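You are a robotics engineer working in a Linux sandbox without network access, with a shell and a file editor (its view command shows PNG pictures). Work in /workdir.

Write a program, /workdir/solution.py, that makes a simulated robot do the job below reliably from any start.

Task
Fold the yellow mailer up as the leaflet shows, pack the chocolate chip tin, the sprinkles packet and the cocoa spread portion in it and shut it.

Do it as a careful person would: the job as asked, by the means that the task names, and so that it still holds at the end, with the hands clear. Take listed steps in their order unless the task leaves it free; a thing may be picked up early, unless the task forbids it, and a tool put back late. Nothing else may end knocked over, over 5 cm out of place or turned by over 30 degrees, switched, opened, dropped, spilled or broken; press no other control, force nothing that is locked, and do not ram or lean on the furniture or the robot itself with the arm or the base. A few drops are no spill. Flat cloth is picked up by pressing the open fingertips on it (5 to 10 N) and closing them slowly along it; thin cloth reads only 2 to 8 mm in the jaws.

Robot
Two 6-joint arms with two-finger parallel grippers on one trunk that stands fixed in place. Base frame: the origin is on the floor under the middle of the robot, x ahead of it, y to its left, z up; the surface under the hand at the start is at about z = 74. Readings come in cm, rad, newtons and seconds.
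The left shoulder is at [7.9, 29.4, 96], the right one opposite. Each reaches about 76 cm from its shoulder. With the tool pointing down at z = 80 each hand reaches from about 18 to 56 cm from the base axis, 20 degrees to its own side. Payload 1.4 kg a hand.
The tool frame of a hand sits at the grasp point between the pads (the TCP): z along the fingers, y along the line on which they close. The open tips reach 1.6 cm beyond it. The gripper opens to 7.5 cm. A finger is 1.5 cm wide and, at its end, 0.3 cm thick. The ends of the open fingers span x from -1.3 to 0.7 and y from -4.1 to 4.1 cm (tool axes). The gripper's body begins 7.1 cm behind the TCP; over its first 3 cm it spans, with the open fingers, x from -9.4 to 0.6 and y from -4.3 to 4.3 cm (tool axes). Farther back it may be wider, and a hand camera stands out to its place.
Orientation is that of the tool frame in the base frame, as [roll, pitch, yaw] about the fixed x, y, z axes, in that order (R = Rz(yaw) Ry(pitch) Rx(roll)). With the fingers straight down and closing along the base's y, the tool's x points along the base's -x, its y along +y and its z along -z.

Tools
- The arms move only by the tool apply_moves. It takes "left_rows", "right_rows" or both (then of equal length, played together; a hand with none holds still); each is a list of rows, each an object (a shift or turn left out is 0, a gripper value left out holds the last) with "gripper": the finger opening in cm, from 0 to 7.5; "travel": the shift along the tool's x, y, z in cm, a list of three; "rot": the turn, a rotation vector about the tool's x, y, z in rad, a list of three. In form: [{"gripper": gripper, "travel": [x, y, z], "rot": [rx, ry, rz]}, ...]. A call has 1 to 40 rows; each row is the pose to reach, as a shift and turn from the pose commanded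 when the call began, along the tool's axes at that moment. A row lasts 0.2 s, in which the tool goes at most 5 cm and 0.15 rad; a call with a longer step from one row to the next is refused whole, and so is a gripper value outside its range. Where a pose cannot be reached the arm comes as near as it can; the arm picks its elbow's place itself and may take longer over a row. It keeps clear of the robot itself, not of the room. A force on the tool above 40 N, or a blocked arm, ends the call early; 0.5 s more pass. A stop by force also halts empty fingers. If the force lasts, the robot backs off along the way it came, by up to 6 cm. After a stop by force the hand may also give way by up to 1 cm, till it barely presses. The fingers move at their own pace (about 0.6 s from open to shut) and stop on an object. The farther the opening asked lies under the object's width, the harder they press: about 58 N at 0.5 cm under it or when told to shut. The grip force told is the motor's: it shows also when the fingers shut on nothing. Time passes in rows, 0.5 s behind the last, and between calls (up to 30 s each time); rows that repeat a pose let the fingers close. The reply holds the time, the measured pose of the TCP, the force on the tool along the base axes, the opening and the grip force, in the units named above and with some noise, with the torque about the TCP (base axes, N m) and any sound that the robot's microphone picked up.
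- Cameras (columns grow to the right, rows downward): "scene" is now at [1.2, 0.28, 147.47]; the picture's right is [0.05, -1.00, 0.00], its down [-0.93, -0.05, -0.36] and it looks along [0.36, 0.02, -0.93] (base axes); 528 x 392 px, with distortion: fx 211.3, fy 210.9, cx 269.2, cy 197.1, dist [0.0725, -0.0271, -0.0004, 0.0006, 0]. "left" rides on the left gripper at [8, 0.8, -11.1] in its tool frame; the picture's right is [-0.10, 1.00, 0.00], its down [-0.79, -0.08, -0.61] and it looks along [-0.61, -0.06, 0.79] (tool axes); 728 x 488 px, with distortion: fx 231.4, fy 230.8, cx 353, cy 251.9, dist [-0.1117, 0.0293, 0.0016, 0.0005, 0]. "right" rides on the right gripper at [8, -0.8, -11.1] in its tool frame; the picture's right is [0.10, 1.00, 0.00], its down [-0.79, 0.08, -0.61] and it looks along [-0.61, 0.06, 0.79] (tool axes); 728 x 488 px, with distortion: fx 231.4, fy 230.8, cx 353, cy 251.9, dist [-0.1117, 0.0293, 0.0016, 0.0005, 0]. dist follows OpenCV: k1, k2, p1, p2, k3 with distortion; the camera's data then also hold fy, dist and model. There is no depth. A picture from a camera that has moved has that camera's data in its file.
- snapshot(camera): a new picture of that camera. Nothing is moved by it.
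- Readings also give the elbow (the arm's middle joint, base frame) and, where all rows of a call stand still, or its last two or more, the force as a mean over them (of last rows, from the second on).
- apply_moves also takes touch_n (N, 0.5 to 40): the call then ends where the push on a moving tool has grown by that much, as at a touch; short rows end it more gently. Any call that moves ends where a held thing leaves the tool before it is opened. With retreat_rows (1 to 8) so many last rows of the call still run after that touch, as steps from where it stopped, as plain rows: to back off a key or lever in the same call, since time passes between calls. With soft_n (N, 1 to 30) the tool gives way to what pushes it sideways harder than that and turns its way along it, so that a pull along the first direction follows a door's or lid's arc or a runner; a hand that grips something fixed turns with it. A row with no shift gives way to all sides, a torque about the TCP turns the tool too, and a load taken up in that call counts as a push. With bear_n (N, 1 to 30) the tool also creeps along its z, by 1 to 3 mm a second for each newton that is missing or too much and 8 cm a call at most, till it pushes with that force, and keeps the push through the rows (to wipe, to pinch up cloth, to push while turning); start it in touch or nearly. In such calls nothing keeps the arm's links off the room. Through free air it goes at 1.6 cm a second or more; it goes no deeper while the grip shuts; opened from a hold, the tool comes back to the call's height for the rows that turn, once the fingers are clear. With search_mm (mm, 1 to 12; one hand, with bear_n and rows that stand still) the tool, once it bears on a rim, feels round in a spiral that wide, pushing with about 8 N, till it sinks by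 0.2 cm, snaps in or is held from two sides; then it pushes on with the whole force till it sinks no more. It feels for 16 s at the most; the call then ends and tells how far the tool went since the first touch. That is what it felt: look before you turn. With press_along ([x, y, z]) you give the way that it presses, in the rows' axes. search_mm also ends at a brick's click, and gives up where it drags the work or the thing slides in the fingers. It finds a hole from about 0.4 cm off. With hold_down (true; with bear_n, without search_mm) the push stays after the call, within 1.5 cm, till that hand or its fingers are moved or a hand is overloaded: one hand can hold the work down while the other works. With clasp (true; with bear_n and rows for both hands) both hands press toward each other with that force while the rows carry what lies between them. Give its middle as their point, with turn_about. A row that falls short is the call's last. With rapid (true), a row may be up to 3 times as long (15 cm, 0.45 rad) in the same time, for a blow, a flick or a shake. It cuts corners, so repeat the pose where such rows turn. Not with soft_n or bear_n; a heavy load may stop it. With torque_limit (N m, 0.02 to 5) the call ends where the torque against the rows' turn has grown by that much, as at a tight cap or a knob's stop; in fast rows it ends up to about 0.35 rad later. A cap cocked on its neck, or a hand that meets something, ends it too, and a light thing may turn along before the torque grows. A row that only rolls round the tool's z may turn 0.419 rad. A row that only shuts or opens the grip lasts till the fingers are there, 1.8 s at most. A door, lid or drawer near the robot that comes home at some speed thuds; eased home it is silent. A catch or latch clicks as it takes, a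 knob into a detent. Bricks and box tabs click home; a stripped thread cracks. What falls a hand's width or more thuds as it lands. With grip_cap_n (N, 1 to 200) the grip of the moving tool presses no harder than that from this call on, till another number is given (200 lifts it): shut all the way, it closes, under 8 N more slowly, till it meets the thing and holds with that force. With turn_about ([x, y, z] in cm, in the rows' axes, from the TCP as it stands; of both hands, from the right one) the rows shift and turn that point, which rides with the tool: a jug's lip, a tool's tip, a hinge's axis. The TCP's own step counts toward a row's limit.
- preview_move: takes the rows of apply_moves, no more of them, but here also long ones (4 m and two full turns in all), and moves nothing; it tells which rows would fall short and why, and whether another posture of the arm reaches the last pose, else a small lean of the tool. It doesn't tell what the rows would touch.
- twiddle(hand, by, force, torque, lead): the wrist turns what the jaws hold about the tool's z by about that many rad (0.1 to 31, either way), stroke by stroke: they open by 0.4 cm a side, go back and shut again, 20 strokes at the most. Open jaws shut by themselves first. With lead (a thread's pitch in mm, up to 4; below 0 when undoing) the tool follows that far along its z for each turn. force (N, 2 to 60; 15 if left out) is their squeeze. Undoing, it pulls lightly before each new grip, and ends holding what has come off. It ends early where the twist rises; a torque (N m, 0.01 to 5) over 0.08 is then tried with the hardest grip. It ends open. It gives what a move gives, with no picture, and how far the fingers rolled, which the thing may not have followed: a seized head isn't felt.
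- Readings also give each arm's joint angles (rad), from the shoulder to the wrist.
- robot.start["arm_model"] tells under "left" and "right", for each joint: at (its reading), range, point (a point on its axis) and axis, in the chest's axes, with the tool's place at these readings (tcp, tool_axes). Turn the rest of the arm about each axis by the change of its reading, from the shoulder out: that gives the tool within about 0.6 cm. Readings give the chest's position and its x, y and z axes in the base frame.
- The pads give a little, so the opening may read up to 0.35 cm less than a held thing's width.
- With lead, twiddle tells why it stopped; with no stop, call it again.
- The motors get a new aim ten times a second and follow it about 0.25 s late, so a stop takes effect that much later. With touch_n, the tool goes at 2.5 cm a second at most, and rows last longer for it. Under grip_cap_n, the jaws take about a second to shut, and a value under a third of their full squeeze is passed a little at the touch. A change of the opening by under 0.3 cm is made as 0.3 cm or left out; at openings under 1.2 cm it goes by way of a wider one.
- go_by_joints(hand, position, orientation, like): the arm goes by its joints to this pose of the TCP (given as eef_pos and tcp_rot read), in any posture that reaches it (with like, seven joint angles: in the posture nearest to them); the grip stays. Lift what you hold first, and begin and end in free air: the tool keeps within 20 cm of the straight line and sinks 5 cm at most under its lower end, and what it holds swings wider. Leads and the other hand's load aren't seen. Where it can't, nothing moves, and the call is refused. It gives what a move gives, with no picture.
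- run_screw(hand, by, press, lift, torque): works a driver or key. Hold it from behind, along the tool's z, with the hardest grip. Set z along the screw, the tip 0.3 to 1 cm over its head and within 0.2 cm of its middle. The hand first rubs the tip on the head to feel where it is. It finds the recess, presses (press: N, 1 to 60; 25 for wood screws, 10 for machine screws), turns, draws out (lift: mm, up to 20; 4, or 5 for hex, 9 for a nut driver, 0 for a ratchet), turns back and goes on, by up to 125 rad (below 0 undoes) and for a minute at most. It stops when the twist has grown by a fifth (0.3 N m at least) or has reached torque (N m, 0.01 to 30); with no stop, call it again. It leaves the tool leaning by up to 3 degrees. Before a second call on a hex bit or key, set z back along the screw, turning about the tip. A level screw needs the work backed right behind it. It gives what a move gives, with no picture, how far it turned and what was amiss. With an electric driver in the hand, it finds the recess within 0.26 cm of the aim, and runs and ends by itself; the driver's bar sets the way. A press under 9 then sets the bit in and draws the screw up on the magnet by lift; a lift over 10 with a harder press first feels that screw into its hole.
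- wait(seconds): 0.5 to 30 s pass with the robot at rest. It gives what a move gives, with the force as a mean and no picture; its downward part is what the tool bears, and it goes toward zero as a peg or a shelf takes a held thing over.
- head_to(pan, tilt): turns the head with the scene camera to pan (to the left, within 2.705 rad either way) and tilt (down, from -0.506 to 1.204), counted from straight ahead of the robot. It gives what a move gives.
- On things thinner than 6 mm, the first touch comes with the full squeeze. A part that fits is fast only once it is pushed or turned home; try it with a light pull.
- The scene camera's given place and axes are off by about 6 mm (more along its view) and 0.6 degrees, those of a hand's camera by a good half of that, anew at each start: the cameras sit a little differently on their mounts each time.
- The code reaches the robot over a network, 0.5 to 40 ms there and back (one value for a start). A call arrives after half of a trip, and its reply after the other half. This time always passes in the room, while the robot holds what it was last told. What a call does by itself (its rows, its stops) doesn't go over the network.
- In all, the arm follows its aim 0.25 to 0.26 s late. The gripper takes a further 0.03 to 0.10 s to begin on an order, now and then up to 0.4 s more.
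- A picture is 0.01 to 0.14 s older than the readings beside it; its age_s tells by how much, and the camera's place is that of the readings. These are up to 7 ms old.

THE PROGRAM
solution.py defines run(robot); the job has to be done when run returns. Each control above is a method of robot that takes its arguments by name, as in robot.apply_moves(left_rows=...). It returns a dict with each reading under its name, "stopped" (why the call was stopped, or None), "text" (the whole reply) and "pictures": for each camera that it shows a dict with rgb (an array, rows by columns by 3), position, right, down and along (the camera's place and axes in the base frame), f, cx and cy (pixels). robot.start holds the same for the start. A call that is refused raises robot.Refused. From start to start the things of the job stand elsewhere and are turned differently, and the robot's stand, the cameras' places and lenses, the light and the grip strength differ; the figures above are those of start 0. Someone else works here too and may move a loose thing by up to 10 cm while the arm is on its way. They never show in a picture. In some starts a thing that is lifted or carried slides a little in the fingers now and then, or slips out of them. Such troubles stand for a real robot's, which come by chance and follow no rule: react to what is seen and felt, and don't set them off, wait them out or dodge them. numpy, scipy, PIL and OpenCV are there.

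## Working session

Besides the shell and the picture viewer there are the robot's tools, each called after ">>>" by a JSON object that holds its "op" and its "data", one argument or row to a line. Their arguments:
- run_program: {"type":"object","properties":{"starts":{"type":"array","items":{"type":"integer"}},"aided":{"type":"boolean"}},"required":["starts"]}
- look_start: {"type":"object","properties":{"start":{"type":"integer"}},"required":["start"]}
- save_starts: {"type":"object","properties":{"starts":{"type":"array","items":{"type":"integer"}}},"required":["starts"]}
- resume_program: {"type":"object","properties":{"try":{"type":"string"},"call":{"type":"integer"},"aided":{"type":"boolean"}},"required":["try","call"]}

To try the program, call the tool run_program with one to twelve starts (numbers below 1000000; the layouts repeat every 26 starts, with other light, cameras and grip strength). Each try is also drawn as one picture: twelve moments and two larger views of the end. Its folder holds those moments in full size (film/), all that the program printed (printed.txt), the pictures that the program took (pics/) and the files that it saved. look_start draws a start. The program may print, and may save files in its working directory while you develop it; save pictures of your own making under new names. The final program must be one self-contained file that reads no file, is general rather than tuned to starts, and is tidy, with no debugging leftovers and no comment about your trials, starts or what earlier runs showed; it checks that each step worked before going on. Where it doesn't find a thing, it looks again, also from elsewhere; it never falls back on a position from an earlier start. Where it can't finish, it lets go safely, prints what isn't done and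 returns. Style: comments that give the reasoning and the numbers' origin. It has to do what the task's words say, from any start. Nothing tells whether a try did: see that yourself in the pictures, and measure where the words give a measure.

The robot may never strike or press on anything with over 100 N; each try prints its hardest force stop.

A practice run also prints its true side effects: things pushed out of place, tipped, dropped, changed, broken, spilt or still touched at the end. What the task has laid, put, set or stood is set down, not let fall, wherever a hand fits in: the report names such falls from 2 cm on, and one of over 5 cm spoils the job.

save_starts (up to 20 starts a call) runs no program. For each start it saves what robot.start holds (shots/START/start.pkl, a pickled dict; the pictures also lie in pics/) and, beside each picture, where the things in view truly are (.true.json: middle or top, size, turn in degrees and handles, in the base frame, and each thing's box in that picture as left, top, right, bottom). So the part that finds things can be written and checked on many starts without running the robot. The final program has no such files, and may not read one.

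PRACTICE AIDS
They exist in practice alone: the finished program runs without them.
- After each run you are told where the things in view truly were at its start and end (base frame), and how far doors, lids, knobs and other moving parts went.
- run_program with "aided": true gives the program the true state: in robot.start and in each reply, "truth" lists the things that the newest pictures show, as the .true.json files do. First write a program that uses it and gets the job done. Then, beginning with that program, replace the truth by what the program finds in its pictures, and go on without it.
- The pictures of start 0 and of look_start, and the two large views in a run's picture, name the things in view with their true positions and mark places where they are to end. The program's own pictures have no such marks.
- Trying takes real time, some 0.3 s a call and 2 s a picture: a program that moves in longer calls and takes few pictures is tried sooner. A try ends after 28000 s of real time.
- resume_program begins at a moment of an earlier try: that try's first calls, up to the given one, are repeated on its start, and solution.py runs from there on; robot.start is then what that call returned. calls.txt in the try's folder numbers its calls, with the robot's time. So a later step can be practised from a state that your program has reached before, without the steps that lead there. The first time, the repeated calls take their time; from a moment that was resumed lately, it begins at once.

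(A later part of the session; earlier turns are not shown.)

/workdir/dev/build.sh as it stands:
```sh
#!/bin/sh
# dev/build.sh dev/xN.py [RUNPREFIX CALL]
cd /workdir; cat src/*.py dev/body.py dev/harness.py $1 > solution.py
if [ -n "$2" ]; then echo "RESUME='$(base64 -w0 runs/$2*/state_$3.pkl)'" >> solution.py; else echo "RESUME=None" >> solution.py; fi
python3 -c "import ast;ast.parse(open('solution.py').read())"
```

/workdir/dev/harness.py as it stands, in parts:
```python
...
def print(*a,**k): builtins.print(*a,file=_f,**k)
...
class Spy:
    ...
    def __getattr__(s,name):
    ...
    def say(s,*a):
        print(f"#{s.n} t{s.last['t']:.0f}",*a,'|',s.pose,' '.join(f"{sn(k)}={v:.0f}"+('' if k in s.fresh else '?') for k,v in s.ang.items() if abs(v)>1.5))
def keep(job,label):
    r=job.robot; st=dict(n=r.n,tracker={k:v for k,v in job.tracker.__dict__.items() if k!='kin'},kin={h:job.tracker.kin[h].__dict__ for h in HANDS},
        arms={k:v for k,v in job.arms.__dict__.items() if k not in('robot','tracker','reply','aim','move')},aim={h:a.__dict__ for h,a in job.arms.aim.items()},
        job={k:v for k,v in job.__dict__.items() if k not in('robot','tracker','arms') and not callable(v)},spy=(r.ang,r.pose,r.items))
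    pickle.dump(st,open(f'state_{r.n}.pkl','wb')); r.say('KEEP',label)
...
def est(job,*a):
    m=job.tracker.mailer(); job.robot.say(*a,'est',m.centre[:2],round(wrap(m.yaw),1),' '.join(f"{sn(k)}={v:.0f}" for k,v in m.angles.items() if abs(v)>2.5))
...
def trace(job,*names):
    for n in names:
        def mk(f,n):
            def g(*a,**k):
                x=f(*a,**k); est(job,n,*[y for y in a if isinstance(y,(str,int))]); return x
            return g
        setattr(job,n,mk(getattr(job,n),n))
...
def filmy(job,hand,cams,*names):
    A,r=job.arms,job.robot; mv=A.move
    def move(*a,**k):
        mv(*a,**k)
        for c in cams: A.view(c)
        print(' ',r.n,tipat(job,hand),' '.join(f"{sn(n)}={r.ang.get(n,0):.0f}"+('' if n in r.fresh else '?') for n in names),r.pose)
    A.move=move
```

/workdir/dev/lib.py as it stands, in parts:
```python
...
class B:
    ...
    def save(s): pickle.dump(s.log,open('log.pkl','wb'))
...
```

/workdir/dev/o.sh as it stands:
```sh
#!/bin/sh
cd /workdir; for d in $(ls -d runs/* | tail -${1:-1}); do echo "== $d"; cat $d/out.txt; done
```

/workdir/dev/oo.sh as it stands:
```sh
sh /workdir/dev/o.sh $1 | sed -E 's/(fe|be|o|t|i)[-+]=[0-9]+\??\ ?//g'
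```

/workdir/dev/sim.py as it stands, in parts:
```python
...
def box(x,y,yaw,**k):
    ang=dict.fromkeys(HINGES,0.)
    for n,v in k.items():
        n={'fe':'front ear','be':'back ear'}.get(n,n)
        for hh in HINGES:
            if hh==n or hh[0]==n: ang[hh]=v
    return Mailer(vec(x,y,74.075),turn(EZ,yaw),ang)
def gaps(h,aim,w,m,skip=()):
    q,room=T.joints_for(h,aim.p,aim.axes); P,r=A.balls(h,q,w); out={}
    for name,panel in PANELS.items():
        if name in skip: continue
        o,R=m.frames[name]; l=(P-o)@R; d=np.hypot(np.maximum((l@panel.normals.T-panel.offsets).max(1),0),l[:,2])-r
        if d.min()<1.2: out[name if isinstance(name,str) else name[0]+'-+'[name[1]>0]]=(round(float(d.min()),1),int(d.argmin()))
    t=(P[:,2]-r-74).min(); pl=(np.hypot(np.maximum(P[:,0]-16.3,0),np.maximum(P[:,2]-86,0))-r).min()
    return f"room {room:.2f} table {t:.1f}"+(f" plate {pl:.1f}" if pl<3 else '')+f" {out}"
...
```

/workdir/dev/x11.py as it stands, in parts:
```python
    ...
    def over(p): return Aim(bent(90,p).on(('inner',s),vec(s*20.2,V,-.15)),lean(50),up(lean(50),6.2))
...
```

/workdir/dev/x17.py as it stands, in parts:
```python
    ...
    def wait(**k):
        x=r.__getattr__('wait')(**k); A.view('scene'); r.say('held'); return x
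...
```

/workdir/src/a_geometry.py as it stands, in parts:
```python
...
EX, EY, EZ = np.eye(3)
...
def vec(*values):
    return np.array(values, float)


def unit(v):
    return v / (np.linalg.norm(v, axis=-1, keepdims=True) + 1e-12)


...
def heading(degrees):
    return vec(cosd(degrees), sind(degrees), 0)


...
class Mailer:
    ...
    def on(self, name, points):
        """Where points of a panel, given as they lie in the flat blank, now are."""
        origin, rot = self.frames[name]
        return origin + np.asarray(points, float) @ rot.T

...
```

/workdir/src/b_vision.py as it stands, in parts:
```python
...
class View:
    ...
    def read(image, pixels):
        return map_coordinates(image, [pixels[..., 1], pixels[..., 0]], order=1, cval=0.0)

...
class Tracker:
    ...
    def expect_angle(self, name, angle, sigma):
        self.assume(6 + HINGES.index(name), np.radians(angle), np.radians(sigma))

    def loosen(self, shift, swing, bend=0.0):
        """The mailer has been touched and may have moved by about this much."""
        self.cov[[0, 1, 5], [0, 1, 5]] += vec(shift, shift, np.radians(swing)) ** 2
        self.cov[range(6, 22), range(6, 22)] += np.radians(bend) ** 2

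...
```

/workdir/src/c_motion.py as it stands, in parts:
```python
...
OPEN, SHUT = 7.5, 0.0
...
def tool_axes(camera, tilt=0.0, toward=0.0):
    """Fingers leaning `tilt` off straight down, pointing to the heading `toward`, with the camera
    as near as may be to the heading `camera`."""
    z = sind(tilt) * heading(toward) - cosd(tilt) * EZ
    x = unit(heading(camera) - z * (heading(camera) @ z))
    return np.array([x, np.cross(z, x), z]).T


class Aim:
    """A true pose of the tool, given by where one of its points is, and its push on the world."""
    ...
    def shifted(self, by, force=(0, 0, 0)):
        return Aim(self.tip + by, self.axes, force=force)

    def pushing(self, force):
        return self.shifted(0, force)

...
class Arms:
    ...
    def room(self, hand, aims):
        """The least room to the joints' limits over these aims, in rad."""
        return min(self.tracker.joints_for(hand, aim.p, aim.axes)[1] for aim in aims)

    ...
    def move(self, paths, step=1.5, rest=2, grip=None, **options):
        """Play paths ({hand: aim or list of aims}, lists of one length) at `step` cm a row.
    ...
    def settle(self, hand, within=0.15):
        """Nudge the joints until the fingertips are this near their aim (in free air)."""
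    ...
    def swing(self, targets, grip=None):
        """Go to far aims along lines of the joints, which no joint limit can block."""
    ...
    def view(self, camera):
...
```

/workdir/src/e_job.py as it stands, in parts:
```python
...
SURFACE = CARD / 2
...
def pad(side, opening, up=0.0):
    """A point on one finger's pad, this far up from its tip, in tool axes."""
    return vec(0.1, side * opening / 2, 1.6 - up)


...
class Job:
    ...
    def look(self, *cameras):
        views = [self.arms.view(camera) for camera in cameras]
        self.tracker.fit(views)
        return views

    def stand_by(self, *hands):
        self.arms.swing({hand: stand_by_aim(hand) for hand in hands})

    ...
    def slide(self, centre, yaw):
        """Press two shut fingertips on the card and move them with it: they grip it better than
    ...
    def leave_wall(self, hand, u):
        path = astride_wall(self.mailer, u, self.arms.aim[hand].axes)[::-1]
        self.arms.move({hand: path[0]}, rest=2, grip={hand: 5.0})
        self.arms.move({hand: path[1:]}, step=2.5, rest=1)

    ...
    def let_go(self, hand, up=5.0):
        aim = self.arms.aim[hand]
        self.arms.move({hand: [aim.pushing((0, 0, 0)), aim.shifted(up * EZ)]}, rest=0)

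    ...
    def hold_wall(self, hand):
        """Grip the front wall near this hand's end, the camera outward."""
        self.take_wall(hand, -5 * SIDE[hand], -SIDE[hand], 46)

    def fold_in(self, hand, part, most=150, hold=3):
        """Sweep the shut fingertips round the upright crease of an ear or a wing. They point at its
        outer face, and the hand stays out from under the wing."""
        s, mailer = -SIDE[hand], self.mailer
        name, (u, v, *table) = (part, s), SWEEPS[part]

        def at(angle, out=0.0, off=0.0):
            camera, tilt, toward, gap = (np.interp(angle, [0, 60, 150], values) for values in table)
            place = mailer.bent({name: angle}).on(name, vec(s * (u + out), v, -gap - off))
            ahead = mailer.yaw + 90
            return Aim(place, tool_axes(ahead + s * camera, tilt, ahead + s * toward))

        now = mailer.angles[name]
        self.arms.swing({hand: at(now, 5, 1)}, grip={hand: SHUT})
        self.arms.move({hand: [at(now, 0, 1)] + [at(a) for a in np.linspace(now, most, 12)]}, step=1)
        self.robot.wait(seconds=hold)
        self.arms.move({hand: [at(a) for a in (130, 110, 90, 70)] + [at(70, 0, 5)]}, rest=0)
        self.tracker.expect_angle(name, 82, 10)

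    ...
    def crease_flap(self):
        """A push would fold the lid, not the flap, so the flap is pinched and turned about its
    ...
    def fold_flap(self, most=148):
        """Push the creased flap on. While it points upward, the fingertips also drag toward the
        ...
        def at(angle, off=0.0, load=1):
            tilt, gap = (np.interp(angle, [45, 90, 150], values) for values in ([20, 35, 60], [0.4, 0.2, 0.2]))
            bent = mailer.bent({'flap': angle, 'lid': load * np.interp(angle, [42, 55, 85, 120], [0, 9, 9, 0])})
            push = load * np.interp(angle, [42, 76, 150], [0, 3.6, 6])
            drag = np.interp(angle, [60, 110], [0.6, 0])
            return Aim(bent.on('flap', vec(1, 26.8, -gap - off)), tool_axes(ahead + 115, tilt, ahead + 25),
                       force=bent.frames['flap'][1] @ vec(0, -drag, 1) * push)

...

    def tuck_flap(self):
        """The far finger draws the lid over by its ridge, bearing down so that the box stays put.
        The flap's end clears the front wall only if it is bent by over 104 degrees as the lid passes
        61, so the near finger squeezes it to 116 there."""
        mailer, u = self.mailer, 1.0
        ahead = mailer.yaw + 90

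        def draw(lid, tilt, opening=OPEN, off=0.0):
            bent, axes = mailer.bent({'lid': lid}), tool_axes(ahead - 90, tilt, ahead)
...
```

>>> {"op": "resume_program", "data": {
  "try": "runs/057_start6",
  "call": 237,
  "aided": true
}}

```text
start 6: the program ran to its end; ended at 642 s after 65 calls; force stops 0; side effects: none; picture: runs/059_start6/film.png
truly, at the start (base frame, cm): yellow mailer middle [46.2, 19.1, 74.1], turned -93.0 degrees; chocolate chip tin middle [41.1, -17.7, 75.1], turned -37.0 degrees; yellow mailer inside top [46.6, 19.1, 74.2], turned -93.0 degrees; sprinkles packet middle [53.4, -8.6, 75.0], turned 103.0 degrees; cocoa spread portion middle [54.7, 49.7, 74.9], turned 1.0 degrees; yellow mailer right front ear middle [37.1, 7.8, 74.1], turned to -0.0 degrees (shut 90.0, open 0.0); yellow mailer left front ear middle [38.5, 31.4, 74.1], turned to -0.0 degrees (shut 90.0, open 0.0); yellow mailer right inner wall middle [45.1, 0.1, 74.1], turned to 0.0 degrees (shut 90.0, open 0.0); yellow mailer right wall top middle [45.3, 3.3, 74.1], turned to 0.0 degrees (shut 90.0, open 0.0); yellow mailer front wall middle [37.7, 19.6, 74.1], turned to 0.0 degrees (shut 90.0, open 0.0); yellow mailer right outer wall middle [45.5, 6.5, 74.1], turned to -0.0 degrees (shut 90.0, open 0.0); yellow mailer left outer wall middle [47.0, 31.7, 74.1], turned to -0.0 degrees (shut 90.0, open 0.0); yellow mailer left wall top middle [47.1, 34.9, 74.1], turned to 0.0 degrees (shut 90.0, open 0.0); yellow mailer left inner wall middle [47.3, 38.1, 74.1], turned to 0.0 degrees (shut 90.0, open 0.0); yellow mailer left back ear middle [55.3, 30.4, 74.1], turned to 0.0 degrees (shut 90.0, open 0.0); yellow mailer right back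 ear middle [54.0, 6.8, 74.1], turned to 0.0 degrees (shut 90.0, open 0.0)
truly, at the end (base frame, cm): yellow mailer middle [42.5, -18.9, 74.1], turned -133.0 degrees; chocolate chip tin middle [35.5, -29.1, 75.1], turned -98.0 degrees; yellow mailer inside top [42.7, -19.2, 74.2], turned -133.0 degrees; sprinkles packet middle [48.2, -27.8, 75.0], turned -169.0 degrees; cocoa spread portion middle [54.7, 49.7, 74.9], turned 1.0 degrees; yellow mailer right lid wing middle [38.1, -27.2, 85.3], turned to 81.9 degrees (shut 90.0, open 0.0); yellow mailer right wall top middle [36.0, -25.7, 80.1], turned to 96.7 degrees (shut 90.0, open 0.0); yellow mailer tuck flap middle [43.4, -19.8, 91.6], turned to 67.5 degrees (shut 90.0, open 0.0); yellow mailer right outer wall middle [35.9, -25.9, 77.1], turned to 89.6 degrees (shut 90.0, open 0.0); yellow mailer lid middle [45.9, -22.1, 85.5], turned to 8.4 degrees (shut 90.0, open 0.0); yellow mailer right inner wall middle [36.2, -25.6, 77.1], turned to 83.6 degrees (shut 90.0, open 0.0); yellow mailer back wall middle [46.5, -22.7, 77.1], turned to 90.4 degrees (shut 90.0, open 0.0); yellow mailer front wall middle [38.4, -15.1, 77.1], turned to 89.5 degrees (shut 90.0, open 0.0); yellow mailer left lid wing middle [50.6, -13.9, 85.3], turned to 79.3 degrees (shut 90.0, open 0.0); yellow mailer left wall top middle [48.9, -12.1, 80.1], turned to 84.4 degrees (shut 90.0, open 0.0); yellow mailer left inner wall middle [48.7, -12.3, 77.2], turned to 94.9 degrees (shut 90.0, open 0.0)
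truly, parts that move: yellow mailer right front ear turns from 90 (shut) to 0 (open) degrees: -0 at the start, -0 to 89.5 on the way, 89.5 at the end; yellow mailer left front ear turns from 90 (shut) to 0 (open) degrees: -0 at the start, -0 to -0 on the way, -0 at the end; yellow mailer right inner wall turns from 90 (shut) to 0 (open) degrees: 0 at the start, 0 to 86.8 on the way, 83.6 at the end; yellow mailer right wall top turns from 90 (shut) to 0 (open) degrees: 0 at the start, 0 to 96.8 on the way, 96.7 at the end; yellow mailer front wall turns from 90 (shut) to 0 (open) degrees: 0 at the start, 0 to 89.7 on the way, 89.5 at the end; yellow mailer right outer wall turns from 90 (shut) to 0 (open) degrees: -0 at the start, -0 to 89.6 on the way, 89.6 at the end; yellow mailer left outer wall turns from 90 (shut) to 0 (open) degrees: -0 at the start, -0 to 89.6 on the way, 89.6 at the end; yellow mailer left wall top turns from 90 (shut) to 0 (open) degrees: 0 at the start, 0 to 84.4 on the way, 84.4 at the end
```

```bash
cd /workdir && sh dev/oo.sh
```

```text
== runs/059_start6
  240 r uvz [ 0.99  5.16 22.08] err [-0.05  0.02 -0.31] F [-3 -3 -2] w 0.0 lid=1 flap=41 back=89 ([41.7, 2.9, 74.1], -93.0, 0)
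  242 r uvz [ 1.05  3.32 20.6 ] err [-0.04 -0.05 -0.11] F [4 2 0] w 0.0 lid=1 flap=41 back=89 ([41.7, 2.9, 74.1], -93.0, 0)
  244 r uvz [ 0.99  2.91 20.27] err [-0.08  0.02 -0.1 ] F [4 2 1] w 0.0 lid=1 flap=41 back=89 ([41.7, 2.9, 74.1], -93.0, 0)
  246 r uvz [ 0.99  1.18 19.53] err [ 0.03  0.01 -0.06] F [3 1 2] w 0.0 lid=6 flap=44 back=91 ([41.7, 2.9, 74.1], -93.0, 0)
  248 r uvz [ 1.16  0.28 18.53] err [ 0.23 -0.17 -0.23] F [2 2 1] w 0.0 lid=10 flap=50 back=91 ([41.7, 2.9, 74.1], -93.0, 0)
  250 r uvz [ 1.35  0.12 17.87] err [ 0.31 -0.37 -0.3 ] F [2 1 2] w 0.0 lid=13 flap=54 back=91 ([41.7, 2.9, 74.1], -93.0, 0)
  252 r uvz [ 1.29 -0.23 17.32] err [ 0.11 -0.29 -0.23] F [3 0 2] w 0.0 lid=15 flap=60 back=91 ([41.7, 2.9, 74.1], -93.0, 0)
  254 r uvz [ 1.25 -0.19 17.01] err [ 0.22 -0.27  0.1 ] F [2 1 2] w 0.0 lid=15 flap=67 back=91 ([41.7, 2.9, 74.1], -93.0, 0)
  256 r uvz [ 0.98  0.05 16.86] err [0.16 0.01 0.43] F [2 0 2] w 0.0 lid=14 flap=68 back=91 ([41.7, 2.9, 74.1], -93.0, 0)
  258 r uvz [ 0.93  0.73 16.79] err [0.37 0.05 0.75] F [0 1 4] w 0.0 lid=11 flap=76 back=91 ([41.7, 2.9, 74.1], -93.0, 0)
  260 r uvz [ 0.96  0.73 15.93] err [-0.14  0.05  0.29] F [1 2 4] w 0.0 lid=13 flap=100 back=91 ([41.8, 3.0, 74.1], -93.0, 0)
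  262 r uvz [ 1.24  0.88 14.33] err [-0.57 -0.21 -0.91] F [0 0 3] w 0.0 lid=8 flap=125 back=91 ([41.8, 3.0, 74.1], -93.0, 0)
  264 r uvz [ 1.43  1.6  13.67] err [-0.33 -0.41 -1.12] F [-1  0  3] w 0.0 lid=4 flap=135 back=90 ([41.8, 3.0, 74.1], -93.0, 0)
  266 r uvz [ 1.41  2.7  14.14] err [ 0.43 -0.44 -0.16] F [0 0 2] w 0.0 lid=-2 flap=133 back=89 ([41.8, 3.0, 74.1], -93.0, 0)
  268 r uvz [ 1.4   3.27 14.17] err [ 0.58 -0.43  0.31] F [-3 -1  3] w 0.0 lid=-4 flap=134 back=88 ([41.8, 3.0, 74.1], -93.0, 0)
  270 r uvz [ 1.16  3.84 14.05] err [ 0.7  -0.2   0.57] F [-1  0  2] w 0.0 lid=-6 flap=138 back=87 ([41.8, 3.0, 74.1], -93.0, 0)
  273 r uvz [ 1.1   3.45 21.79] err [-0.08 -0.1  -0.17] F [-4 -2 -2] w 0.0 lid=-0 flap=82 back=89 ([41.8, 3.0, 74.1], -93.0, 0)
#274 t584 est [41.98  2.73] -92.9 front=89 back=90 flap=82 w+=82 w-=79 | ([41.8, 3.0, 74.1], -93.0, 0) front=89 back=89 w-=79 w+=82 flap=82
#282 t603 est [41.86  2.76] -93.0 front=89 back=90 flap=84 w+=84 w-=80 | ([41.8, 3.0, 74.1], -93.0, 0) front=90 back=89 w-=79 w+=82 flap=82
#282 t603 KEEP flap | ([41.8, 3.0, 74.1], -93.0, 0) front=90 back=89 w-=79 w+=82 flap=82
  284 r uvz [ 1.22  5.29 16.26] err [ 0.02 -0.22 -0.23] F [-1  0  0] w 7.46 lid=-0 flap=82 w+=82 w-=79 ([41.8, 3.0, 74.1], -93.0, 0)
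   moved 285 ['tuck_flap', 'move', 'move'] ([39.6, 3.1, 74.3], -93.0, 2)
  286 r uvz [ 1.03 -1.37 10.55] err [ 0.55 -0.05  0.6 ] F [3 2 2] w 7.49 lid=24 flap=82 w+=82 w-=81 ([39.6, 3.1, 74.3], -93.0, 2)
   moved 287 ['tuck_flap', 'move', 'move'] ([35.3, 3.2, 74.1], -96.0, 0)
  288 r uvz [ 1.3  -4.98 10.45] err [-0.59 -0.27 -0.85] F [-3 -3  0] w 7.46 lid=10 flap=82 w+=82 w-=80 ([35.3, 3.2, 74.1], -96.0, 0)
   moved 289 ['tuck_flap', 'move', 'move'] ([33.6, 3.3, 74.5], -93.0, 4)
  290 r uvz [ 1.06 -2.8  10.32] err [-0.69 -0.02 -0.62] F [0 2 1] w 4.88 lid=8 flap=112 w+=82 w-=80 ([33.6, 3.3, 74.5], -93.0, 4)
  292 r uvz [ 0.98 -2.97 10.13] err [ 0.44 -0.01  2.44] F [-2 -2 10] w 4.88 lid=24 flap=123 w+=82 w-=80 ([33.6, 3.4, 74.4], -94.0, 3)
   moved 293 ['tuck_flap', 'move', 'move'] ([35.3, 3.3, 74.6], -94.0, 6)
  294 r uvz [ 0.8 -3.8  7.9] err [1.51 0.12 2.5 ] F [-1  0 12] w 5.02 lid=22 flap=93 w+=82 w-=80 ([35.3, 3.3, 74.6], -94.0, 6)
  296 r uvz [ 0.83 -3.64  7.93] err [1.67 0.09 2.53] F [-1  0 14] w 5.02 lid=23 flap=93 w+=82 w-=80 ([35.3, 3.3, 74.7], -94.0, 6)
   moved 297 ['let_go', 'move', 'move'] ([34.4, 3.2, 74.1], -94.0, 1)
  298 r uvz [ 1.12 -5.3  11.41] err [ 0.01 -0.12  0.01] F [ 0  0 -1] w 5.02 lid=9 flap=79 w+=82 w-=80 ([34.4, 3.2, 74.1], -94.0, 1)
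   moved 300 ['stand_by', 'swing', 'move'] ([42.5, -18.9, 74.1], -133.0, 0)
#302 t642 est [41.86  2.76] -93.0 front=89 back=90 lid=83 flap=90 w+=84 w-=80 | ([42.5, -18.9, 74.1], -133.0, 0) front=90 back=90 w-=79 lid=8 w+=82 flap=68
#302 t642 end | ([42.5, -18.9, 74.1], -133.0, 0) front=90 back=90 w-=79 lid=8 w+=82 flap=68
```

```bash
cd /workdir && python3 - <<'E'
import glob
from PIL import Image
fs=sorted(glob.glob('runs/059*/pics/*left.png'))[-9:-1]
print([f[-12:] for f in fs])
W=Image.new('RGB',(1320,660))
for i,f in enumerate(fs): W.paste(Image.open(f).rotate(180).crop((270,160,490,380)).resize((330,330),Image.LANCZOS),((i%4)*330,(i//4)*330))
W.save('v/a.png')
E
```

```text
['336_left.png', '338_left.png', '340_left.png', '342_left.png', '344_left.png', '346_left.png', '348_left.png', '350_left.png']
```

View /workdir/v/a.png

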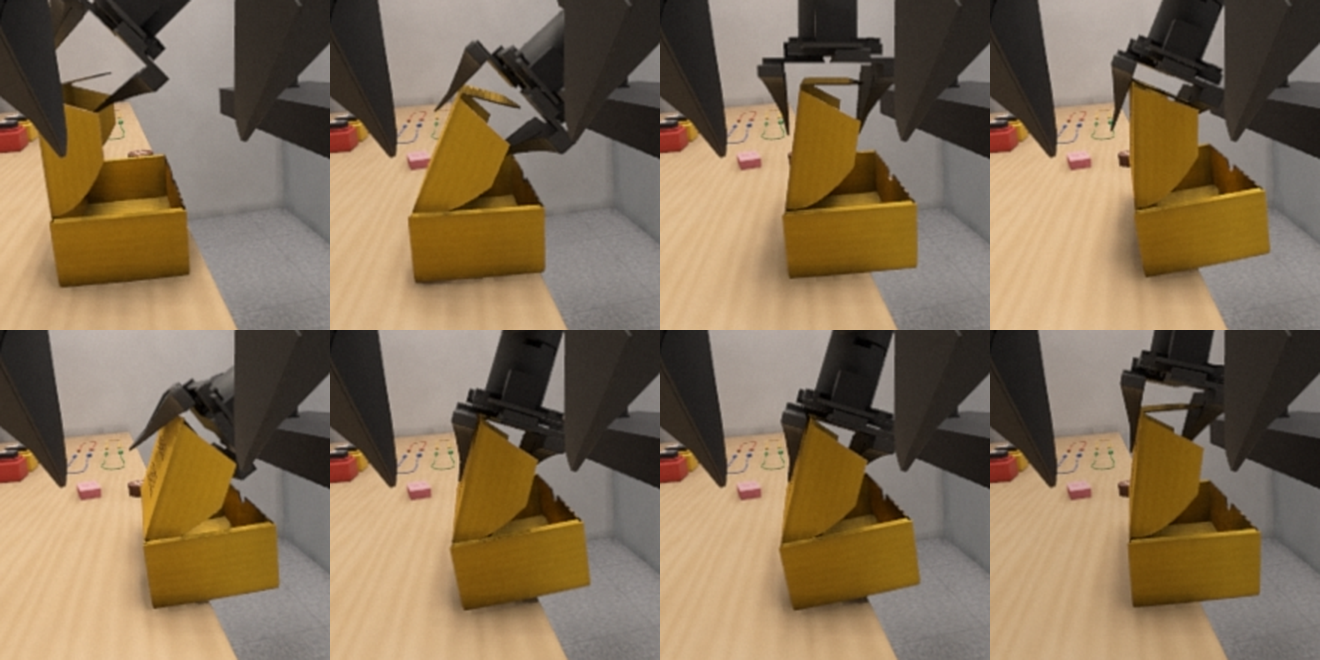

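```bash
cd /workdir && python3 - <<'E'
s=open('src/e_job.py').read()
i=s.index('    def tuck_flap(')
s=s[:i]+'''    def bend_lid(self):
        """Tip the lid over by its ridge, with the flap still outside, so that it stays half shut.
        The near fingertip bears down hard enough that the light box neither slides nor topples;
        from 48 degrees on the ridge sits between the two tips."""
        mailer, opening = self.mailer, 1.4
        ahead = mailer.yaw + 90

        def at(lid, load=1.0):
            bent = mailer.bent({'lid': lid})
            axes = tool_axes(ahead - 90, np.interp(lid, [0, 48, 80], [25, 5, 37]), ahead)
            force = vec(0, -np.interp(lid, [25, 50, 80], [5, 3, 1.5]), np.interp(lid, [0, 23, 80], [0, 1.6, 2.2]))
            return Aim(bent.on('flap', vec(1, 23.5, -SURFACE)), axes,
                       pad(-np.sign(axes[:, 1] @ heading(ahead)), opening), load * bent.frames['lid'][1] @ force)

        now = mailer.angles['lid']
        self.arms.swing({'right': at(now, 0).shifted(3 * EZ)}, grip={'right': opening})
        self.arms.move({'right': at(now, 0).shifted(0.5 * EZ)})
        self.arms.settle('right')
        for part in np.linspace(now, 78, 18).reshape(6, 3):
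            self.arms.move({'right': [at(lid) for lid in part]}, step=0.6)
        self.arms.move({'right': [at(65, 0.5), at(52, 0.1), at(42, 0), at(42, 0).shifted(4 * EZ)]}, step=1)
        self.tracker.expect_angle('lid', 46, 10)
        self.tracker.expect_angle('flap', 83, 6)
        for s in (1, -1):
            self.tracker.expect_angle(('wing', s), 87, 2)
        self.tracker.loosen(0.5, 2)

    def tuck_flap(self):
        """The flap's end clears the front wall only if it is bent by over 104 degrees as the lid
        passes 61. So one fingertip holds the lid while the other squeezes the flap to 116."""
        mailer, u = self.mailer, 1.0
        ahead = mailer.yaw + 90

        def press(lid, tilt, opening):
            axes = tool_axes(ahead - 90, tilt, ahead)
            return Aim(mailer.bent({'lid': lid}).on('lid', vec(u, 20.07, -SURFACE)), axes,
                       pad(np.sign(axes[:, 1] @ heading(ahead)), opening),
                       -np.interp(lid, [45, 55, 90], [0, 1.5, 2.5]) * EZ), opening

        def squeeze(lid, flap):
            bent = mailer.bent({'lid': lid, 'flap': flap})
            span = bent.on('lid', vec(u, 20.07, -SURFACE)) - bent.on('flap', vec(u, 26.1, -SURFACE))
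            return press(lid, np.degrees(np.arcsin(unit(span)[2])), np.linalg.norm(span))

        aim, opening = press(mailer.angles['lid'], 6, 6.0)
        self.arms.swing({'right': aim.shifted(5 * EZ)}, grip={'right': opening})
        for part in ([(aim.shifted(0.5 * EZ), opening), press(52, 8, 5.6)],
                     [squeeze(52, flap) for flap in (85, 100)], [squeeze(53, 116)],
                     [squeeze(lid, 116) for lid in (56, 60)], [squeeze(lid, 116) for lid in (65, 70)],
                     [press(72, 30, 4.6)] + [press(lid, 15, 5.0) for lid in (75, 80, 85, 90)]):
            aims, openings = zip(*part)
            self.arms.move({'right': list(aims)}, step=0.6, grip={'right': openings})
        self.arms.move({'right': self.arms.aim['right'].pushing(-6 * EZ)}, rest=4)
        self.let_go('right', 6)
        self.tracker.expect_angle('lid', 85, 8)
        self.tracker.expect_angle('flap', 90, 3)
'''
open('src/e_job.py','w').write(s)
E
cat > dev/x19.py <<'E'
def trial(job):
    A,T,r=job.arms,job.tracker,job.robot
    filmy(job,'right',['left'],'lid','flap',('wing',1),('wing',-1))
    job.bend_lid(); job.look('left','right'); est(job); keep(job,'bent')
    if r.ang['lid']<30: return
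    job.tuck_flap(); del A.move; r.wait(seconds=5); job.stand_by('right'); job.look('scene','left'); est(job)
E
sh dev/build.sh dev/x19.py 059 282; cat > dev/side.py <<'E'
import glob,sys
from PIL import Image
run=sorted(glob.glob('runs/*'))[-1]
al=sorted(glob.glob(run+'/pics/*left.png')); fs=[al[int(i)] for i in sys.argv[1:]]
print([f[-12:] for f in fs])
W=Image.new('RGB',(1320,330*((len(fs)+3)//4)))
for i,f in enumerate(fs): W.paste(Image.open(f).rotate(180).crop((250,170,450,370)).resize((330,330),Image.LANCZOS),((i%4)*330,(i//4)*330))
W.save('v/a.png')
E
```

```text
(no output)
```

>>> {"op": "resume_program", "data": {
  "try": "runs/059_start6",
  "call": 282,
  "aided": true
}}

```text
start 6: the program ran to its end; ended at 628 s after 23 calls; force stops 0; side effects: none; picture: runs/060_start6/film.png
truly, at the start (base frame, cm): yellow mailer middle [46.2, 19.1, 74.1], turned -93.0 degrees; chocolate chip tin middle [41.1, -17.7, 75.1], turned -37.0 degrees; yellow mailer inside top [46.6, 19.1, 74.2], turned -93.0 degrees; sprinkles packet middle [53.4, -8.6, 75.0], turned 103.0 degrees; cocoa spread portion middle [54.7, 49.7, 74.9], turned 1.0 degrees; yellow mailer right front ear middle [37.1, 7.8, 74.1], turned to -0.0 degrees (shut 90.0, open 0.0); yellow mailer left front ear middle [38.5, 31.4, 74.1], turned to -0.0 degrees (shut 90.0, open 0.0); yellow mailer right inner wall middle [45.1, 0.1, 74.1], turned to 0.0 degrees (shut 90.0, open 0.0); yellow mailer right wall top middle [45.3, 3.3, 74.1], turned to 0.0 degrees (shut 90.0, open 0.0); yellow mailer front wall middle [37.7, 19.6, 74.1], turned to 0.0 degrees (shut 90.0, open 0.0); yellow mailer right outer wall middle [45.5, 6.5, 74.1], turned to -0.0 degrees (shut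 90.0, open 0.0); yellow mailer left outer wall middle [47.0, 31.7, 74.1], turned to -0.0 degrees (shut 90.0, open 0.0); yellow mailer left wall top middle [47.1, 34.9, 74.1], turned to 0.0 degrees (shut 90.0, open 0.0); yellow mailer left inner wall middle [47.3, 38.1, 74.1], turned to 0.0 degrees (shut 90.0, open 0.0); yellow mailer left back ear middle [55.3, 30.4, 74.1], turned to 0.0 degrees (shut 90.0, open 0.0); yellow mailer right back ear middle [54.0, 6.8, 74.1], turned to 0.0 degrees (shut 90.0, open 0.0)
truly, at the end (base frame, cm): yellow mailer middle [38.5, 3.0, 74.1], turned -93.0 degrees; yellow mailer inside top [38.9, 3.0, 74.2], turned -93.0 degrees; sprinkles packet middle [48.1, -27.7, 75.0], turned -169.0 degrees; cocoa spread portion middle [54.7, 49.7, 74.9], turned 1.0 degrees; yellow mailer tuck flap middle [38.8, 3.0, 90.3], turned to 86.4 degrees (shut 90.0, open 0.0); yellow mailer lid middle [42.7, 2.7, 85.4], turned to 11.9 degrees (shut 90.0, open 0.0); yellow mailer right lid wing middle [40.0, -6.2, 85.1], turned to 82.1 degrees (shut 90.0, open 0.0); yellow mailer left lid wing middle [41.0, 12.0, 85.1], turned to 79.5 degrees (shut 90.0, open 0.0); yellow mailer right wall top middle [37.9, -6.4, 80.1], turned to 97.0 degrees (shut 90.0, open 0.0); yellow mailer left wall top middle [39.0, 12.3, 80.1], turned to 84.4 degrees (shut 90.0, open 0.0); yellow mailer back wall middle [44.0, 2.7, 77.1], turned to 91.2 degrees (shut 90.0, open 0.0); yellow mailer front wall middle [32.9, 3.3, 77.1], turned to 89.5 degrees (shut 90.0, open 0.0); yellow mailer right inner wall middle [38.0, -6.2, 77.1], turned to 83.3 degrees (shut 90.0, open 0.0); yellow mailer right outer wall middle [37.9, -6.6, 77.1], turned to 89.6 degrees (shut 90.0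, open 0.0); yellow mailer left outer wall middle [39.0, 12.6, 77.1], turned to 89.6 degrees (shut 90.0, open 0.0); yellow mailer right front ear middle [34.8, -6.2, 77.0], turned to 89.5 degrees (shut 90.0, open 0.0)
truly, parts that move: yellow mailer right front ear turns from 90 (shut) to 0 (open) degrees: -0 at the start, -0 to 89.5 on the way, 89.5 at the end; yellow mailer left front ear turns from 90 (shut) to 0 (open) degrees: -0 at the start, -0 to -0 on the way, -0 at the end; yellow mailer right inner wall turns from 90 (shut) to 0 (open) degrees: 0 at the start, 0 to 86.8 on the way, 83.3 at the end; yellow mailer right wall top turns from 90 (shut) to 0 (open) degrees: 0 at the start, 0 to 97.4 on the way, 97 at the end; yellow mailer front wall turns from 90 (shut) to 0 (open) degrees: 0 at the start, 0 to 89.7 on the way, 89.5 at the end; yellow mailer right outer wall turns from 90 (shut) to 0 (open) degrees: -0 at the start, -0 to 89.6 on the way, 89.6 at the end; yellow mailer left outer wall turns from 90 (shut) to 0 (open) degrees: -0 at the start, -0 to 89.6 on the way, 89.6 at the end; yellow mailer left wall top turns from 90 (shut) to 0 (open) degrees: 0 at the start, 0 to 84.4 on the way, 84.4 at the end
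```

```bash
cd /workdir && sh dev/oo.sh
```

```text
== runs/060_start6
  284 r uvz [ 0.94  5.17 20.48] err [-0.22  0.07  0.03] F [-4 -3 -2] w 1.39 lid=-0 flap=82 w+=82 w-=79 ([41.8, 3.0, 74.1], -93.0, 0)
  286 r uvz [ 0.95  5.31 17.69] err [-0.08  0.06 -0.26] F [3 4 1] w 1.39 lid=0 flap=87 w+=82 w-=79 ([41.8, 3.0, 74.1], -93.0, 0)
  288 r uvz [ 1.1   5.35 17.75] err [-0.05 -0.09 -0.19] F [-1  0 -1] w 1.39 lid=0 flap=84 w+=82 w-=79 ([41.8, 3.0, 74.1], -93.0, 0)
  290 r uvz [ 0.83  5.57 18.54] err [0.18 0.16 0.59] F [1 1 1] w 1.39 lid=0 flap=82 w+=82 w-=79 ([41.8, 3.0, 74.1], -93.0, 0)
  292 r uvz [ 0.97  5.51 17.95] err [0.11 0.03 0.01] F [-2 -2  0] w 1.39 lid=0 flap=82 w+=82 w-=79 ([41.8, 3.0, 74.1], -93.0, 0)
  294 r uvz [ 0.81  3.29 16.44] err [-0.33  0.2  -0.69] F [3 3 4] w 1.42 lid=8 flap=121 w+=82 w-=79 ([41.8, 3.0, 74.1], -93.0, 0)
  296 r uvz [ 0.82  1.06 15.69] err [-0.05  0.18 -0.43] F [1 0 3] w 1.42 lid=19 flap=111 w+=82 w-=79 ([41.8, 3.0, 74.1], -93.0, 0)
  298 r uvz [ 0.77  0.06 15.17] err [1.16 0.17 0.64] F [1 0 4] w 1.45 lid=24 flap=109 w+=82 w-=82 ([41.7, 3.0, 74.1], -93.0, 0)
  300 r uvz [ 0.77 -0.29 14.68] err [2.61 0.1  2.19] F [4 2 6] w 1.45 lid=27 flap=117 w+=82 w-=84 ([41.7, 3.0, 74.1], -93.0, 0)
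  302 r uvz [ 0.64 -0.55 14.28] err [3.67 0.17 4.01] F [4 1 9] w 1.49 lid=27 flap=132 w+=82 w-=84 ([41.4, 3.0, 74.1], -94.0, 0)
   moved 303 ['bend_lid', 'move', 'move'] ([40.9, 3.1, 74.1], -94.0, 0)
  304 r uvz [ 0.63 -0.65 14.02] err [4.31 0.15 6.23] F [ 4  0 12] w 1.55 lid=27 flap=151 w+=82 w-=84 ([40.9, 3.1, 74.1], -94.0, 0)
   moved 305 ['bend_lid', 'move', 'move'] ([38.5, 3.0, 74.1], -93.0, 0)
   ! 305 stopped in row 13 (right hand): the held thing left the tool; the commanded pose is now the measured one ['stopped in row 13 (right hand): the held thing left the tool; the commanded pose is now the measured one']
  File "solution.py", line 1287, in bend_lid
    self.arms.move({'right': [at(65, 0.5), at(52, 0.1), at(42, 0), at(42, 0).shifted(4 * EZ)]}, step=1)
  File "solution.py", line 1447, in move
    mv(*a,**k)
  File "solution.py", line 718, in move
    self.play(rows, jaws, options)
  File "solution.py", line 754, in play
    raise Failed(self.reply['stopped'] or 'an arm fell short of its path')
<run_path>.Failed: stopped in row 13 (right hand): the held thing left the tool; the commanded pose is now the measured one

#305 t628 end | ([38.5, 3.0, 74.1], -93.0, 0) front=90 back=91 w-=80 lid=12 w+=82 flap=86
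```

```bash
cd /workdir && python3 dev/side.py -8 -6 -5 -3
```

```text
['343_left.png', '348_left.png', '350_left.png', '354_left.png']
```

View /workdir/v/a.png

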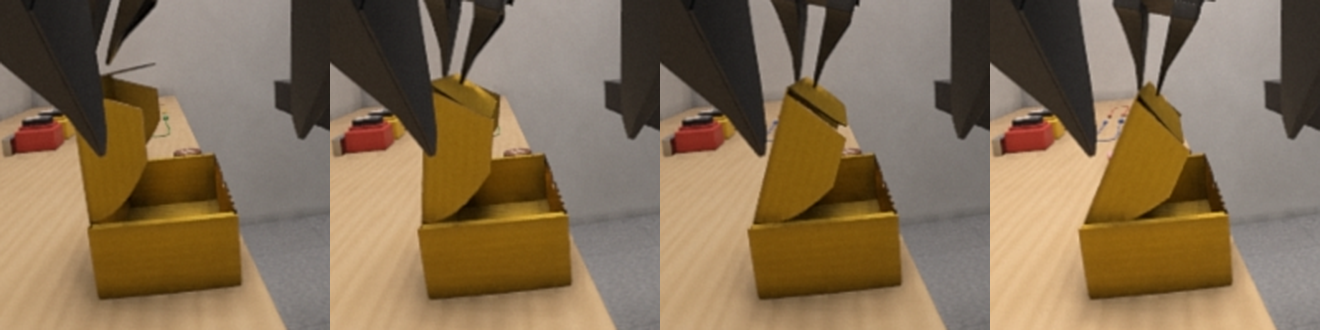

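```bash
cd /workdir && python3 - <<'E'
s=open('src/e_job.py').read()
i=s.index('    def bend_lid(')
s=s[:i]+'''    def shut_lid(self):
        """The flap's end clears the front wall only if it is bent by over 104 degrees as the lid
        passes 61. So the fingers straddle the ridge between lid and flap, squeeze the flap to 118,
        and swing both over. They bear toward the lid's crease, or the light box would slide."""
        mailer, u = self.mailer, 1.0
        ahead = mailer.yaw + 90

        def straddle(lid, flap, opening, load=1.0):
            bent = mailer.bent({'lid': lid, 'flap': flap})
            axes = tool_axes(ahead - 90, np.interp(lid, [0, 25, 72], [20, 12, 52]), ahead)
            # The crease takes 16 N cm until it yields at 23 degrees, and a little more after.
            force = vec(0, -np.interp(lid, [30, 60, 72], [4, 3.3, 2.5]), np.interp(lid, [0, 23, 72], [0, 1.6, 2.2]))
            return Aim(bent.on('flap', vec(u, 25.2, -SURFACE)), axes,
                       pad(-np.sign(axes[:, 1] @ heading(ahead)), opening),
                       load * bent.frames['lid'][1] @ force), opening

        def press(lid, tilt, opening):
            axes = tool_axes(ahead - 90, tilt, ahead)
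            return Aim(mailer.bent({'lid': lid}).on('lid', vec(u, 20.5, -SURFACE)), axes,
                       pad(np.sign(axes[:, 1] @ heading(ahead)), opening), -2.5 * EZ), opening

        lid, flap = mailer.angles['lid'], mailer.angles['flap']
        above = straddle(lid, flap - 15, 3.6, 0)[0]
        self.arms.swing({'right': above.shifted(3 * EZ)}, grip={'right': 3.6})
        self.arms.move({'right': above})
        self.arms.settle('right')
        for part in ([straddle(lid, 100, 3.6, 0.4), straddle(lid, 118, 3.6, 0.7), straddle(lid + 3, 118, 2.5)],
                     [straddle(a, 118, 2.5) for a in (10, 15, 20, 25, 30)],
                     [straddle(a, 118, 2.5) for a in (35, 40, 45, 50)],
                     [straddle(a, 118, 2.5) for a in (55, 60)],
                     [straddle(a, 118, 2.5) for a in (66, 72)],
                     [press(73, 40, 3.6), press(74, 25, 5)],
                     [press(a, 15, 5) for a in (78, 84, 90)]):
            aims, openings = zip(*part)
            self.arms.move({'right': list(aims)}, step=0.6, grip={'right': openings})
        self.arms.move({'right': self.arms.aim['right'].pushing(-6 * EZ)}, rest=4)
        self.let_go('right', 6)
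        self.tracker.expect_angle('lid', 85, 8)
        self.tracker.expect_angle('flap', 90, 3)
'''
s=s.replace("np.interp(angle, [42, 76, 150], [0, 3.6, 6])","np.interp(angle, [42, 76, 100, 150], [0, 3.6, 3.6, 4.5])")
s=s.replace("self.tracker.expect_angle(name, 82, 10)","self.tracker.expect_angle(name, 0.55 * most, 10)")
open('src/e_job.py','w').write(s)
E
cat > dev/x20.py <<'E'
def trial(job):
    A,T,r=job.arms,job.tracker,job.robot
    trace(job,'fold_in','fold_flap')
    def wait(**k):
        x=r.__getattr__('wait')(**k); A.view('scene'); r.say('held'); return x
    r.wait=wait
    job.hold_wall('right'); job.fold_in('left','wing',168); T.loosen(.3,1); T.expect_angle('lid',2,4); job.look('left'); est(job); job.stand_by('left')
    job.leave_wall('right',5); job.stand_by('right'); T.loosen(.3,1)
    job.hold_wall('left'); job.fold_in('right','wing',168); T.loosen(.3,1); T.expect_angle('lid',2,4); job.look('right'); est(job); keep(job,'wings')
    job.crease_flap(); T.expect_angle('lid',3,6); job.look('right'); est(job)
    job.fold_flap(); job.look('right'); est(job)
    job.stand_by('right'); job.leave_wall('left',-5); job.stand_by('left')
    m=job.mailer; A.swing({'left':Aim(m.at(-22,-3,15),tool_axes(m.yaw+180,45,m.yaw))},grip={'left':OPEN})
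    T.loosen(.3,1); job.look('scene','left','right'); est(job); keep(job,'flap')
    if r.ang['flap']<70: return
    filmy(job,'right',['left'],'lid','flap',('wing',1),('wing',-1))
    job.shut_lid(); del A.move; r.wait(seconds=5); job.stand_by('right'); job.look('scene','left'); est(job); keep(job,'shut')
E
sh dev/build.sh dev/x20.py 055 196
```

```text
(no output)
```

>>> {"op": "resume_program", "data": {
  "try": "runs/055_start6",
  "call": 196,
  "aided": true
}}

```text
start 6: the program ran to its end; ended at 596 s after 64 calls; force stops 0; side effects: none; picture: runs/061_start6/film.png
truly, at the start (base frame, cm): yellow mailer middle [46.2, 19.1, 74.1], turned -93.0 degrees; chocolate chip tin middle [41.1, -17.7, 75.1], turned -37.0 degrees; yellow mailer inside top [46.6, 19.1, 74.2], turned -93.0 degrees; sprinkles packet middle [53.4, -8.6, 75.0], turned 103.0 degrees; cocoa spread portion middle [54.7, 49.7, 74.9], turned 1.0 degrees; yellow mailer right front ear middle [37.1, 7.8, 74.1], turned to -0.0 degrees (shut 90.0, open 0.0); yellow mailer left front ear middle [38.5, 31.4, 74.1], turned to -0.0 degrees (shut 90.0, open 0.0); yellow mailer right inner wall middle [45.1, 0.1, 74.1], turned to 0.0 degrees (shut 90.0, open 0.0); yellow mailer right wall top middle [45.3, 3.3, 74.1], turned to 0.0 degrees (shut 90.0, open 0.0); yellow mailer front wall middle [37.7, 19.6, 74.1], turned to 0.0 degrees (shut 90.0, open 0.0); yellow mailer right outer wall middle [45.5, 6.5, 74.1], turned to -0.0 degrees (shut 90.0, open 0.0); yellow mailer left outer wall middle [47.0, 31.7, 74.1], turned to -0.0 degrees (shut 90.0, open 0.0); yellow mailer left wall top middle [47.1, 34.9, 74.1], turned to 0.0 degrees (shut 90.0, open 0.0);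 yellow mailer left inner wall middle [47.3, 38.1, 74.1], turned to 0.0 degrees (shut 90.0, open 0.0); yellow mailer left back ear middle [55.3, 30.4, 74.1], turned to 0.0 degrees (shut 90.0, open 0.0); yellow mailer right back ear middle [54.0, 6.8, 74.1], turned to 0.0 degrees (shut 90.0, open 0.0)
truly, at the end (base frame, cm): yellow mailer middle [41.5, 2.5, 74.1], turned -94.0 degrees; chocolate chip tin middle [38.0, -24.7, 75.1], turned -66.0 degrees; yellow mailer inside top [41.9, 2.4, 74.2], turned -94.0 degrees; sprinkles packet middle [48.1, -27.7, 75.0], turned -169.0 degrees; cocoa spread portion middle [54.7, 49.7, 74.9], turned 1.0 degrees; yellow mailer left lid wing middle [45.6, 11.2, 85.7], turned to 82.6 degrees (shut 90.0, open 0.0); yellow mailer left wall top middle [42.2, 11.8, 80.1], turned to 84.4 degrees (shut 90.0, open 0.0); yellow mailer left outer wall middle [42.2, 12.0, 77.1], turned to 89.6 degrees (shut 90.0, open 0.0); yellow mailer left inner wall middle [42.2, 11.5, 77.2], turned to 94.9 degrees (shut 90.0, open 0.0); yellow mailer left back ear middle [45.4, 11.6, 77.0], turned to 89.5 degrees (shut 90.0, open 0.0); yellow mailer tuck flap middle [44.5, 2.2, 91.5], turned to 81.3 degrees (shut 90.0, open 0.0); yellow mailer lid middle [47.2, 2.0, 85.6], turned to 0.7 degrees (shut 90.0, open 0.0); yellow mailer front wall middle [35.9, 2.9, 77.1], turned to 89.7 degrees (shut 90.0, open 0.0); yellow mailer back wall middle [47.1, 2.0, 77.1], turned to 89.2 degrees (shut 90.0, open 0.0); yellow mailer right lid wing middle [45.6, -8.7, 85.7], turned to 21.9 degrees (shut 90.0, open 0.0); yellow mailer right wall top middle [40.8, -6.9, 80.1], turned to 93.3 degrees (shut 90.0, open 0.0)
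truly, parts that move: yellow mailer right front ear turns from 90 (shut) to 0 (open) degrees: -0 at the start, -0 to 89.5 on the way, 89.5 at the end; yellow mailer left front ear turns from 90 (shut) to 0 (open) degrees: -0 at the start, -0 to 89.5 on the way, 89.5 at the end; yellow mailer right inner wall turns from 90 (shut) to 0 (open) degrees: 0 at the start, 0 to 86.9 on the way, 86.7 at the end; yellow mailer right wall top turns from 90 (shut) to 0 (open) degrees: 0 at the start, 0 to 93.5 on the way, 93.3 at the end; yellow mailer front wall turns from 90 (shut) to 0 (open) degrees: 0 at the start, 0 to 91 on the way, 89.7 at the end; yellow mailer right outer wall turns from 90 (shut) to 0 (open) degrees: -0 at the start, -0 to 89.6 on the way, 89.6 at the end; yellow mailer left outer wall turns from 90 (shut) to 0 (open) degrees: -0 at the start, -0 to 89.6 on the way, 89.6 at the end; yellow mailer left wall top turns from 90 (shut) to 0 (open) degrees: 0 at the start, 0 to 84.4 on the way, 84.4 at the end
```

```bash
cd /workdir && sh dev/oo.sh
```

```text
== runs/061_start6
#204 t481 held | ([42.2, 2.8, 74.1], -93.0, 0) front=90 back=89? w-=148 lid=-4 w+=4?
#205 t483 fold_in left wing 168 est [42.72  2.79] -92.7 front=88 back=91 w-=92 | ([42.2, 2.8, 74.1], -93.0, 0) front=90 back=89? w-=85 lid=-4? w+=4?
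#206 t483 est [42.46  2.77] -93.1 front=88 back=90 lid=-3 w-=92 | ([42.2, 2.8, 74.1], -93.0, 0) front=90 back=89? w-=85 lid=-4? w+=4?
   moved 214 ['hold_wall', 'take_wall', 'move'] ([41.6, 2.8, 74.1], -93.0, 0)
#218 t517 held | ([41.7, 3.2, 74.1], -92.0, 0) front=91 back=89? w-=85? lid=12 w+=43
   moved 219 ['_run_code', 'fold_in', 'move'] ([40.9, 2.3, 74.1], -95.0, 0)
#219 t520 fold_in right wing 168 est [42.1   2.65] -93.3 front=89 back=90 lid=-3 w+=92 w-=92 | ([40.9, 2.3, 74.1], -95.0, 0) front=91 back=89? w-=85? lid=12? w+=22
#220 t520 est [41.5   2.22] -94.4 front=89 back=90 lid=4 w+=92 w-=91 | ([40.9, 2.3, 74.1], -95.0, 0) front=91 back=89? w-=83 lid=12? w+=22
#220 t520 KEEP wings | ([40.9, 2.3, 74.1], -95.0, 0) front=91 back=89? w-=83 lid=12? w+=22
   moved 225 ['_run_code', 'crease_flap', 'move'] ([41.5, 2.4, 74.1], -94.0, 0)
#227 t540 held | ([41.5, 2.4, 74.1], -94.0, 0) front=90 back=91 w-=83 lid=8 w+=22 flap=75
#231 t545 est [41.55  2.22] -94.4 front=89 back=90 lid=3 flap=42 w+=92 w-=88 | ([41.5, 2.4, 74.1], -94.0, 0) front=90 back=91 w-=83 w+=22 flap=40
#250 t574 held | ([41.5, 2.5, 74.1], -94.0, 0) front=90 back=87 w-=83 lid=-5 w+=22 flap=136
#251 t576 fold_flap est [41.55  2.22] -94.4 front=89 back=90 flap=83 w+=92 w-=88 | ([41.5, 2.5, 74.1], -94.0, 0) front=90 back=89 w-=83 w+=22 flap=81
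#252 t576 est [41.55  2.25] -94.2 front=89 back=90 flap=77 w+=92 w-=83 | ([41.5, 2.5, 74.1], -94.0, 0) front=90 back=89 w-=83 w+=22 flap=81
#260 t596 est [41.54  2.22] -94.1 front=89 back=90 flap=80 w+=93 w-=84 | ([41.5, 2.5, 74.1], -94.0, 0) front=90 back=89 w-=83 w+=22 flap=81
#260 t596 KEEP flap | ([41.5, 2.5, 74.1], -94.0, 0) front=90 back=89 w-=83 w+=22 flap=81
  File "solution.py", line 1450, in trial
    job.shut_lid(); del A.move; r.wait(seconds=5); job.stand_by('right'); job.look('scene','left'); est(job); keep(job,'shut')
  File "solution.py", line 1290, in shut_lid
    self.arms.swing({'right': above.shifted(3 * EZ)}, grip={'right': 3.6})
  File "solution.py", line 811, in swing
    paths = {hand: self.route(hand, aim, max(self.opening(hand), grip.get(hand, 0)), mailer)
  File "solution.py", line 787, in route
    raise Failed(f'the {hand} hand cannot reach {aim.tip.round()}')
<run_path>.Failed: the right hand cannot reach [46.  1. 96.]

#260 t596 end | ([41.5, 2.5, 74.1], -94.0, 0) front=90 back=89 w-=83 w+=22 flap=81
```

```bash
cd /workdir && cat > dev/t23.py <<'E'
exec(open('dev/sim.py').read())
base=dict(front=90,back=90,fe=90,be=90,outer=90,rim=90,inner=90,wing=90)
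for x,y in((40,0),(42,0),(45,0),(45,-4),(46.5,2)):
  out=[]
  for lid,f,up in((0,70,2),(0,118,0),(15,118,0),(30,118,0),(50,118,0)):
    m=box(x,y,-90,lid=lid,flap=f,**base)
    for tilt in range(0,60,2):
        axes=tool_axes(-90,tilt,0); a=Aim(m.on('flap',vec(1,25.2,0))+up*EZ,axes,pad(-np.sign(axes[0,1]),3))
        if A.room('right',[a])>.08: break
    out.append(tilt)
  print(x,y,out)
  m=box(x,y,-90,**base)
  for t in (10,20,30):
    a=Aim(m.at(0,-5,17),tool_axes(180,t,0)); print('    view',t,gaps('right',a,7.5,m))
E
python3 dev/t23.py
```

```text
40 0 [14, 8, 2, 0, 0]
    view 10 room 0.37 table 17.0 {}
    view 20 room 0.56 table 17.0 {}
    view 30 room 0.74 table 16.9 {}
42 0 [18, 12, 6, 0, 0]
    view 10 room 0.33 table 17.0 {}
    view 20 room 0.54 table 17.0 {}
    view 30 room 0.74 table 16.9 {}
45 0 [24, 18, 12, 6, 0]
    view 10 room 0.26 table 17.0 {}
    view 20 room 0.51 table 17.0 {}
    view 30 room 0.73 table 16.9 {}
45 -4 [16, 12, 6, 0, 0]
    view 10 room 0.36 table 17.0 {}
    view 20 room 0.59 table 17.0 {}
    view 30 room 0.81 table 16.9 {}
46.5 2 [30, 26, 20, 14, 6]
    view 10 room 0.13 table 17.0 {}
    view 20 room 0.43 table 17.0 {}
    view 30 room 0.68 table 16.9 {}
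```

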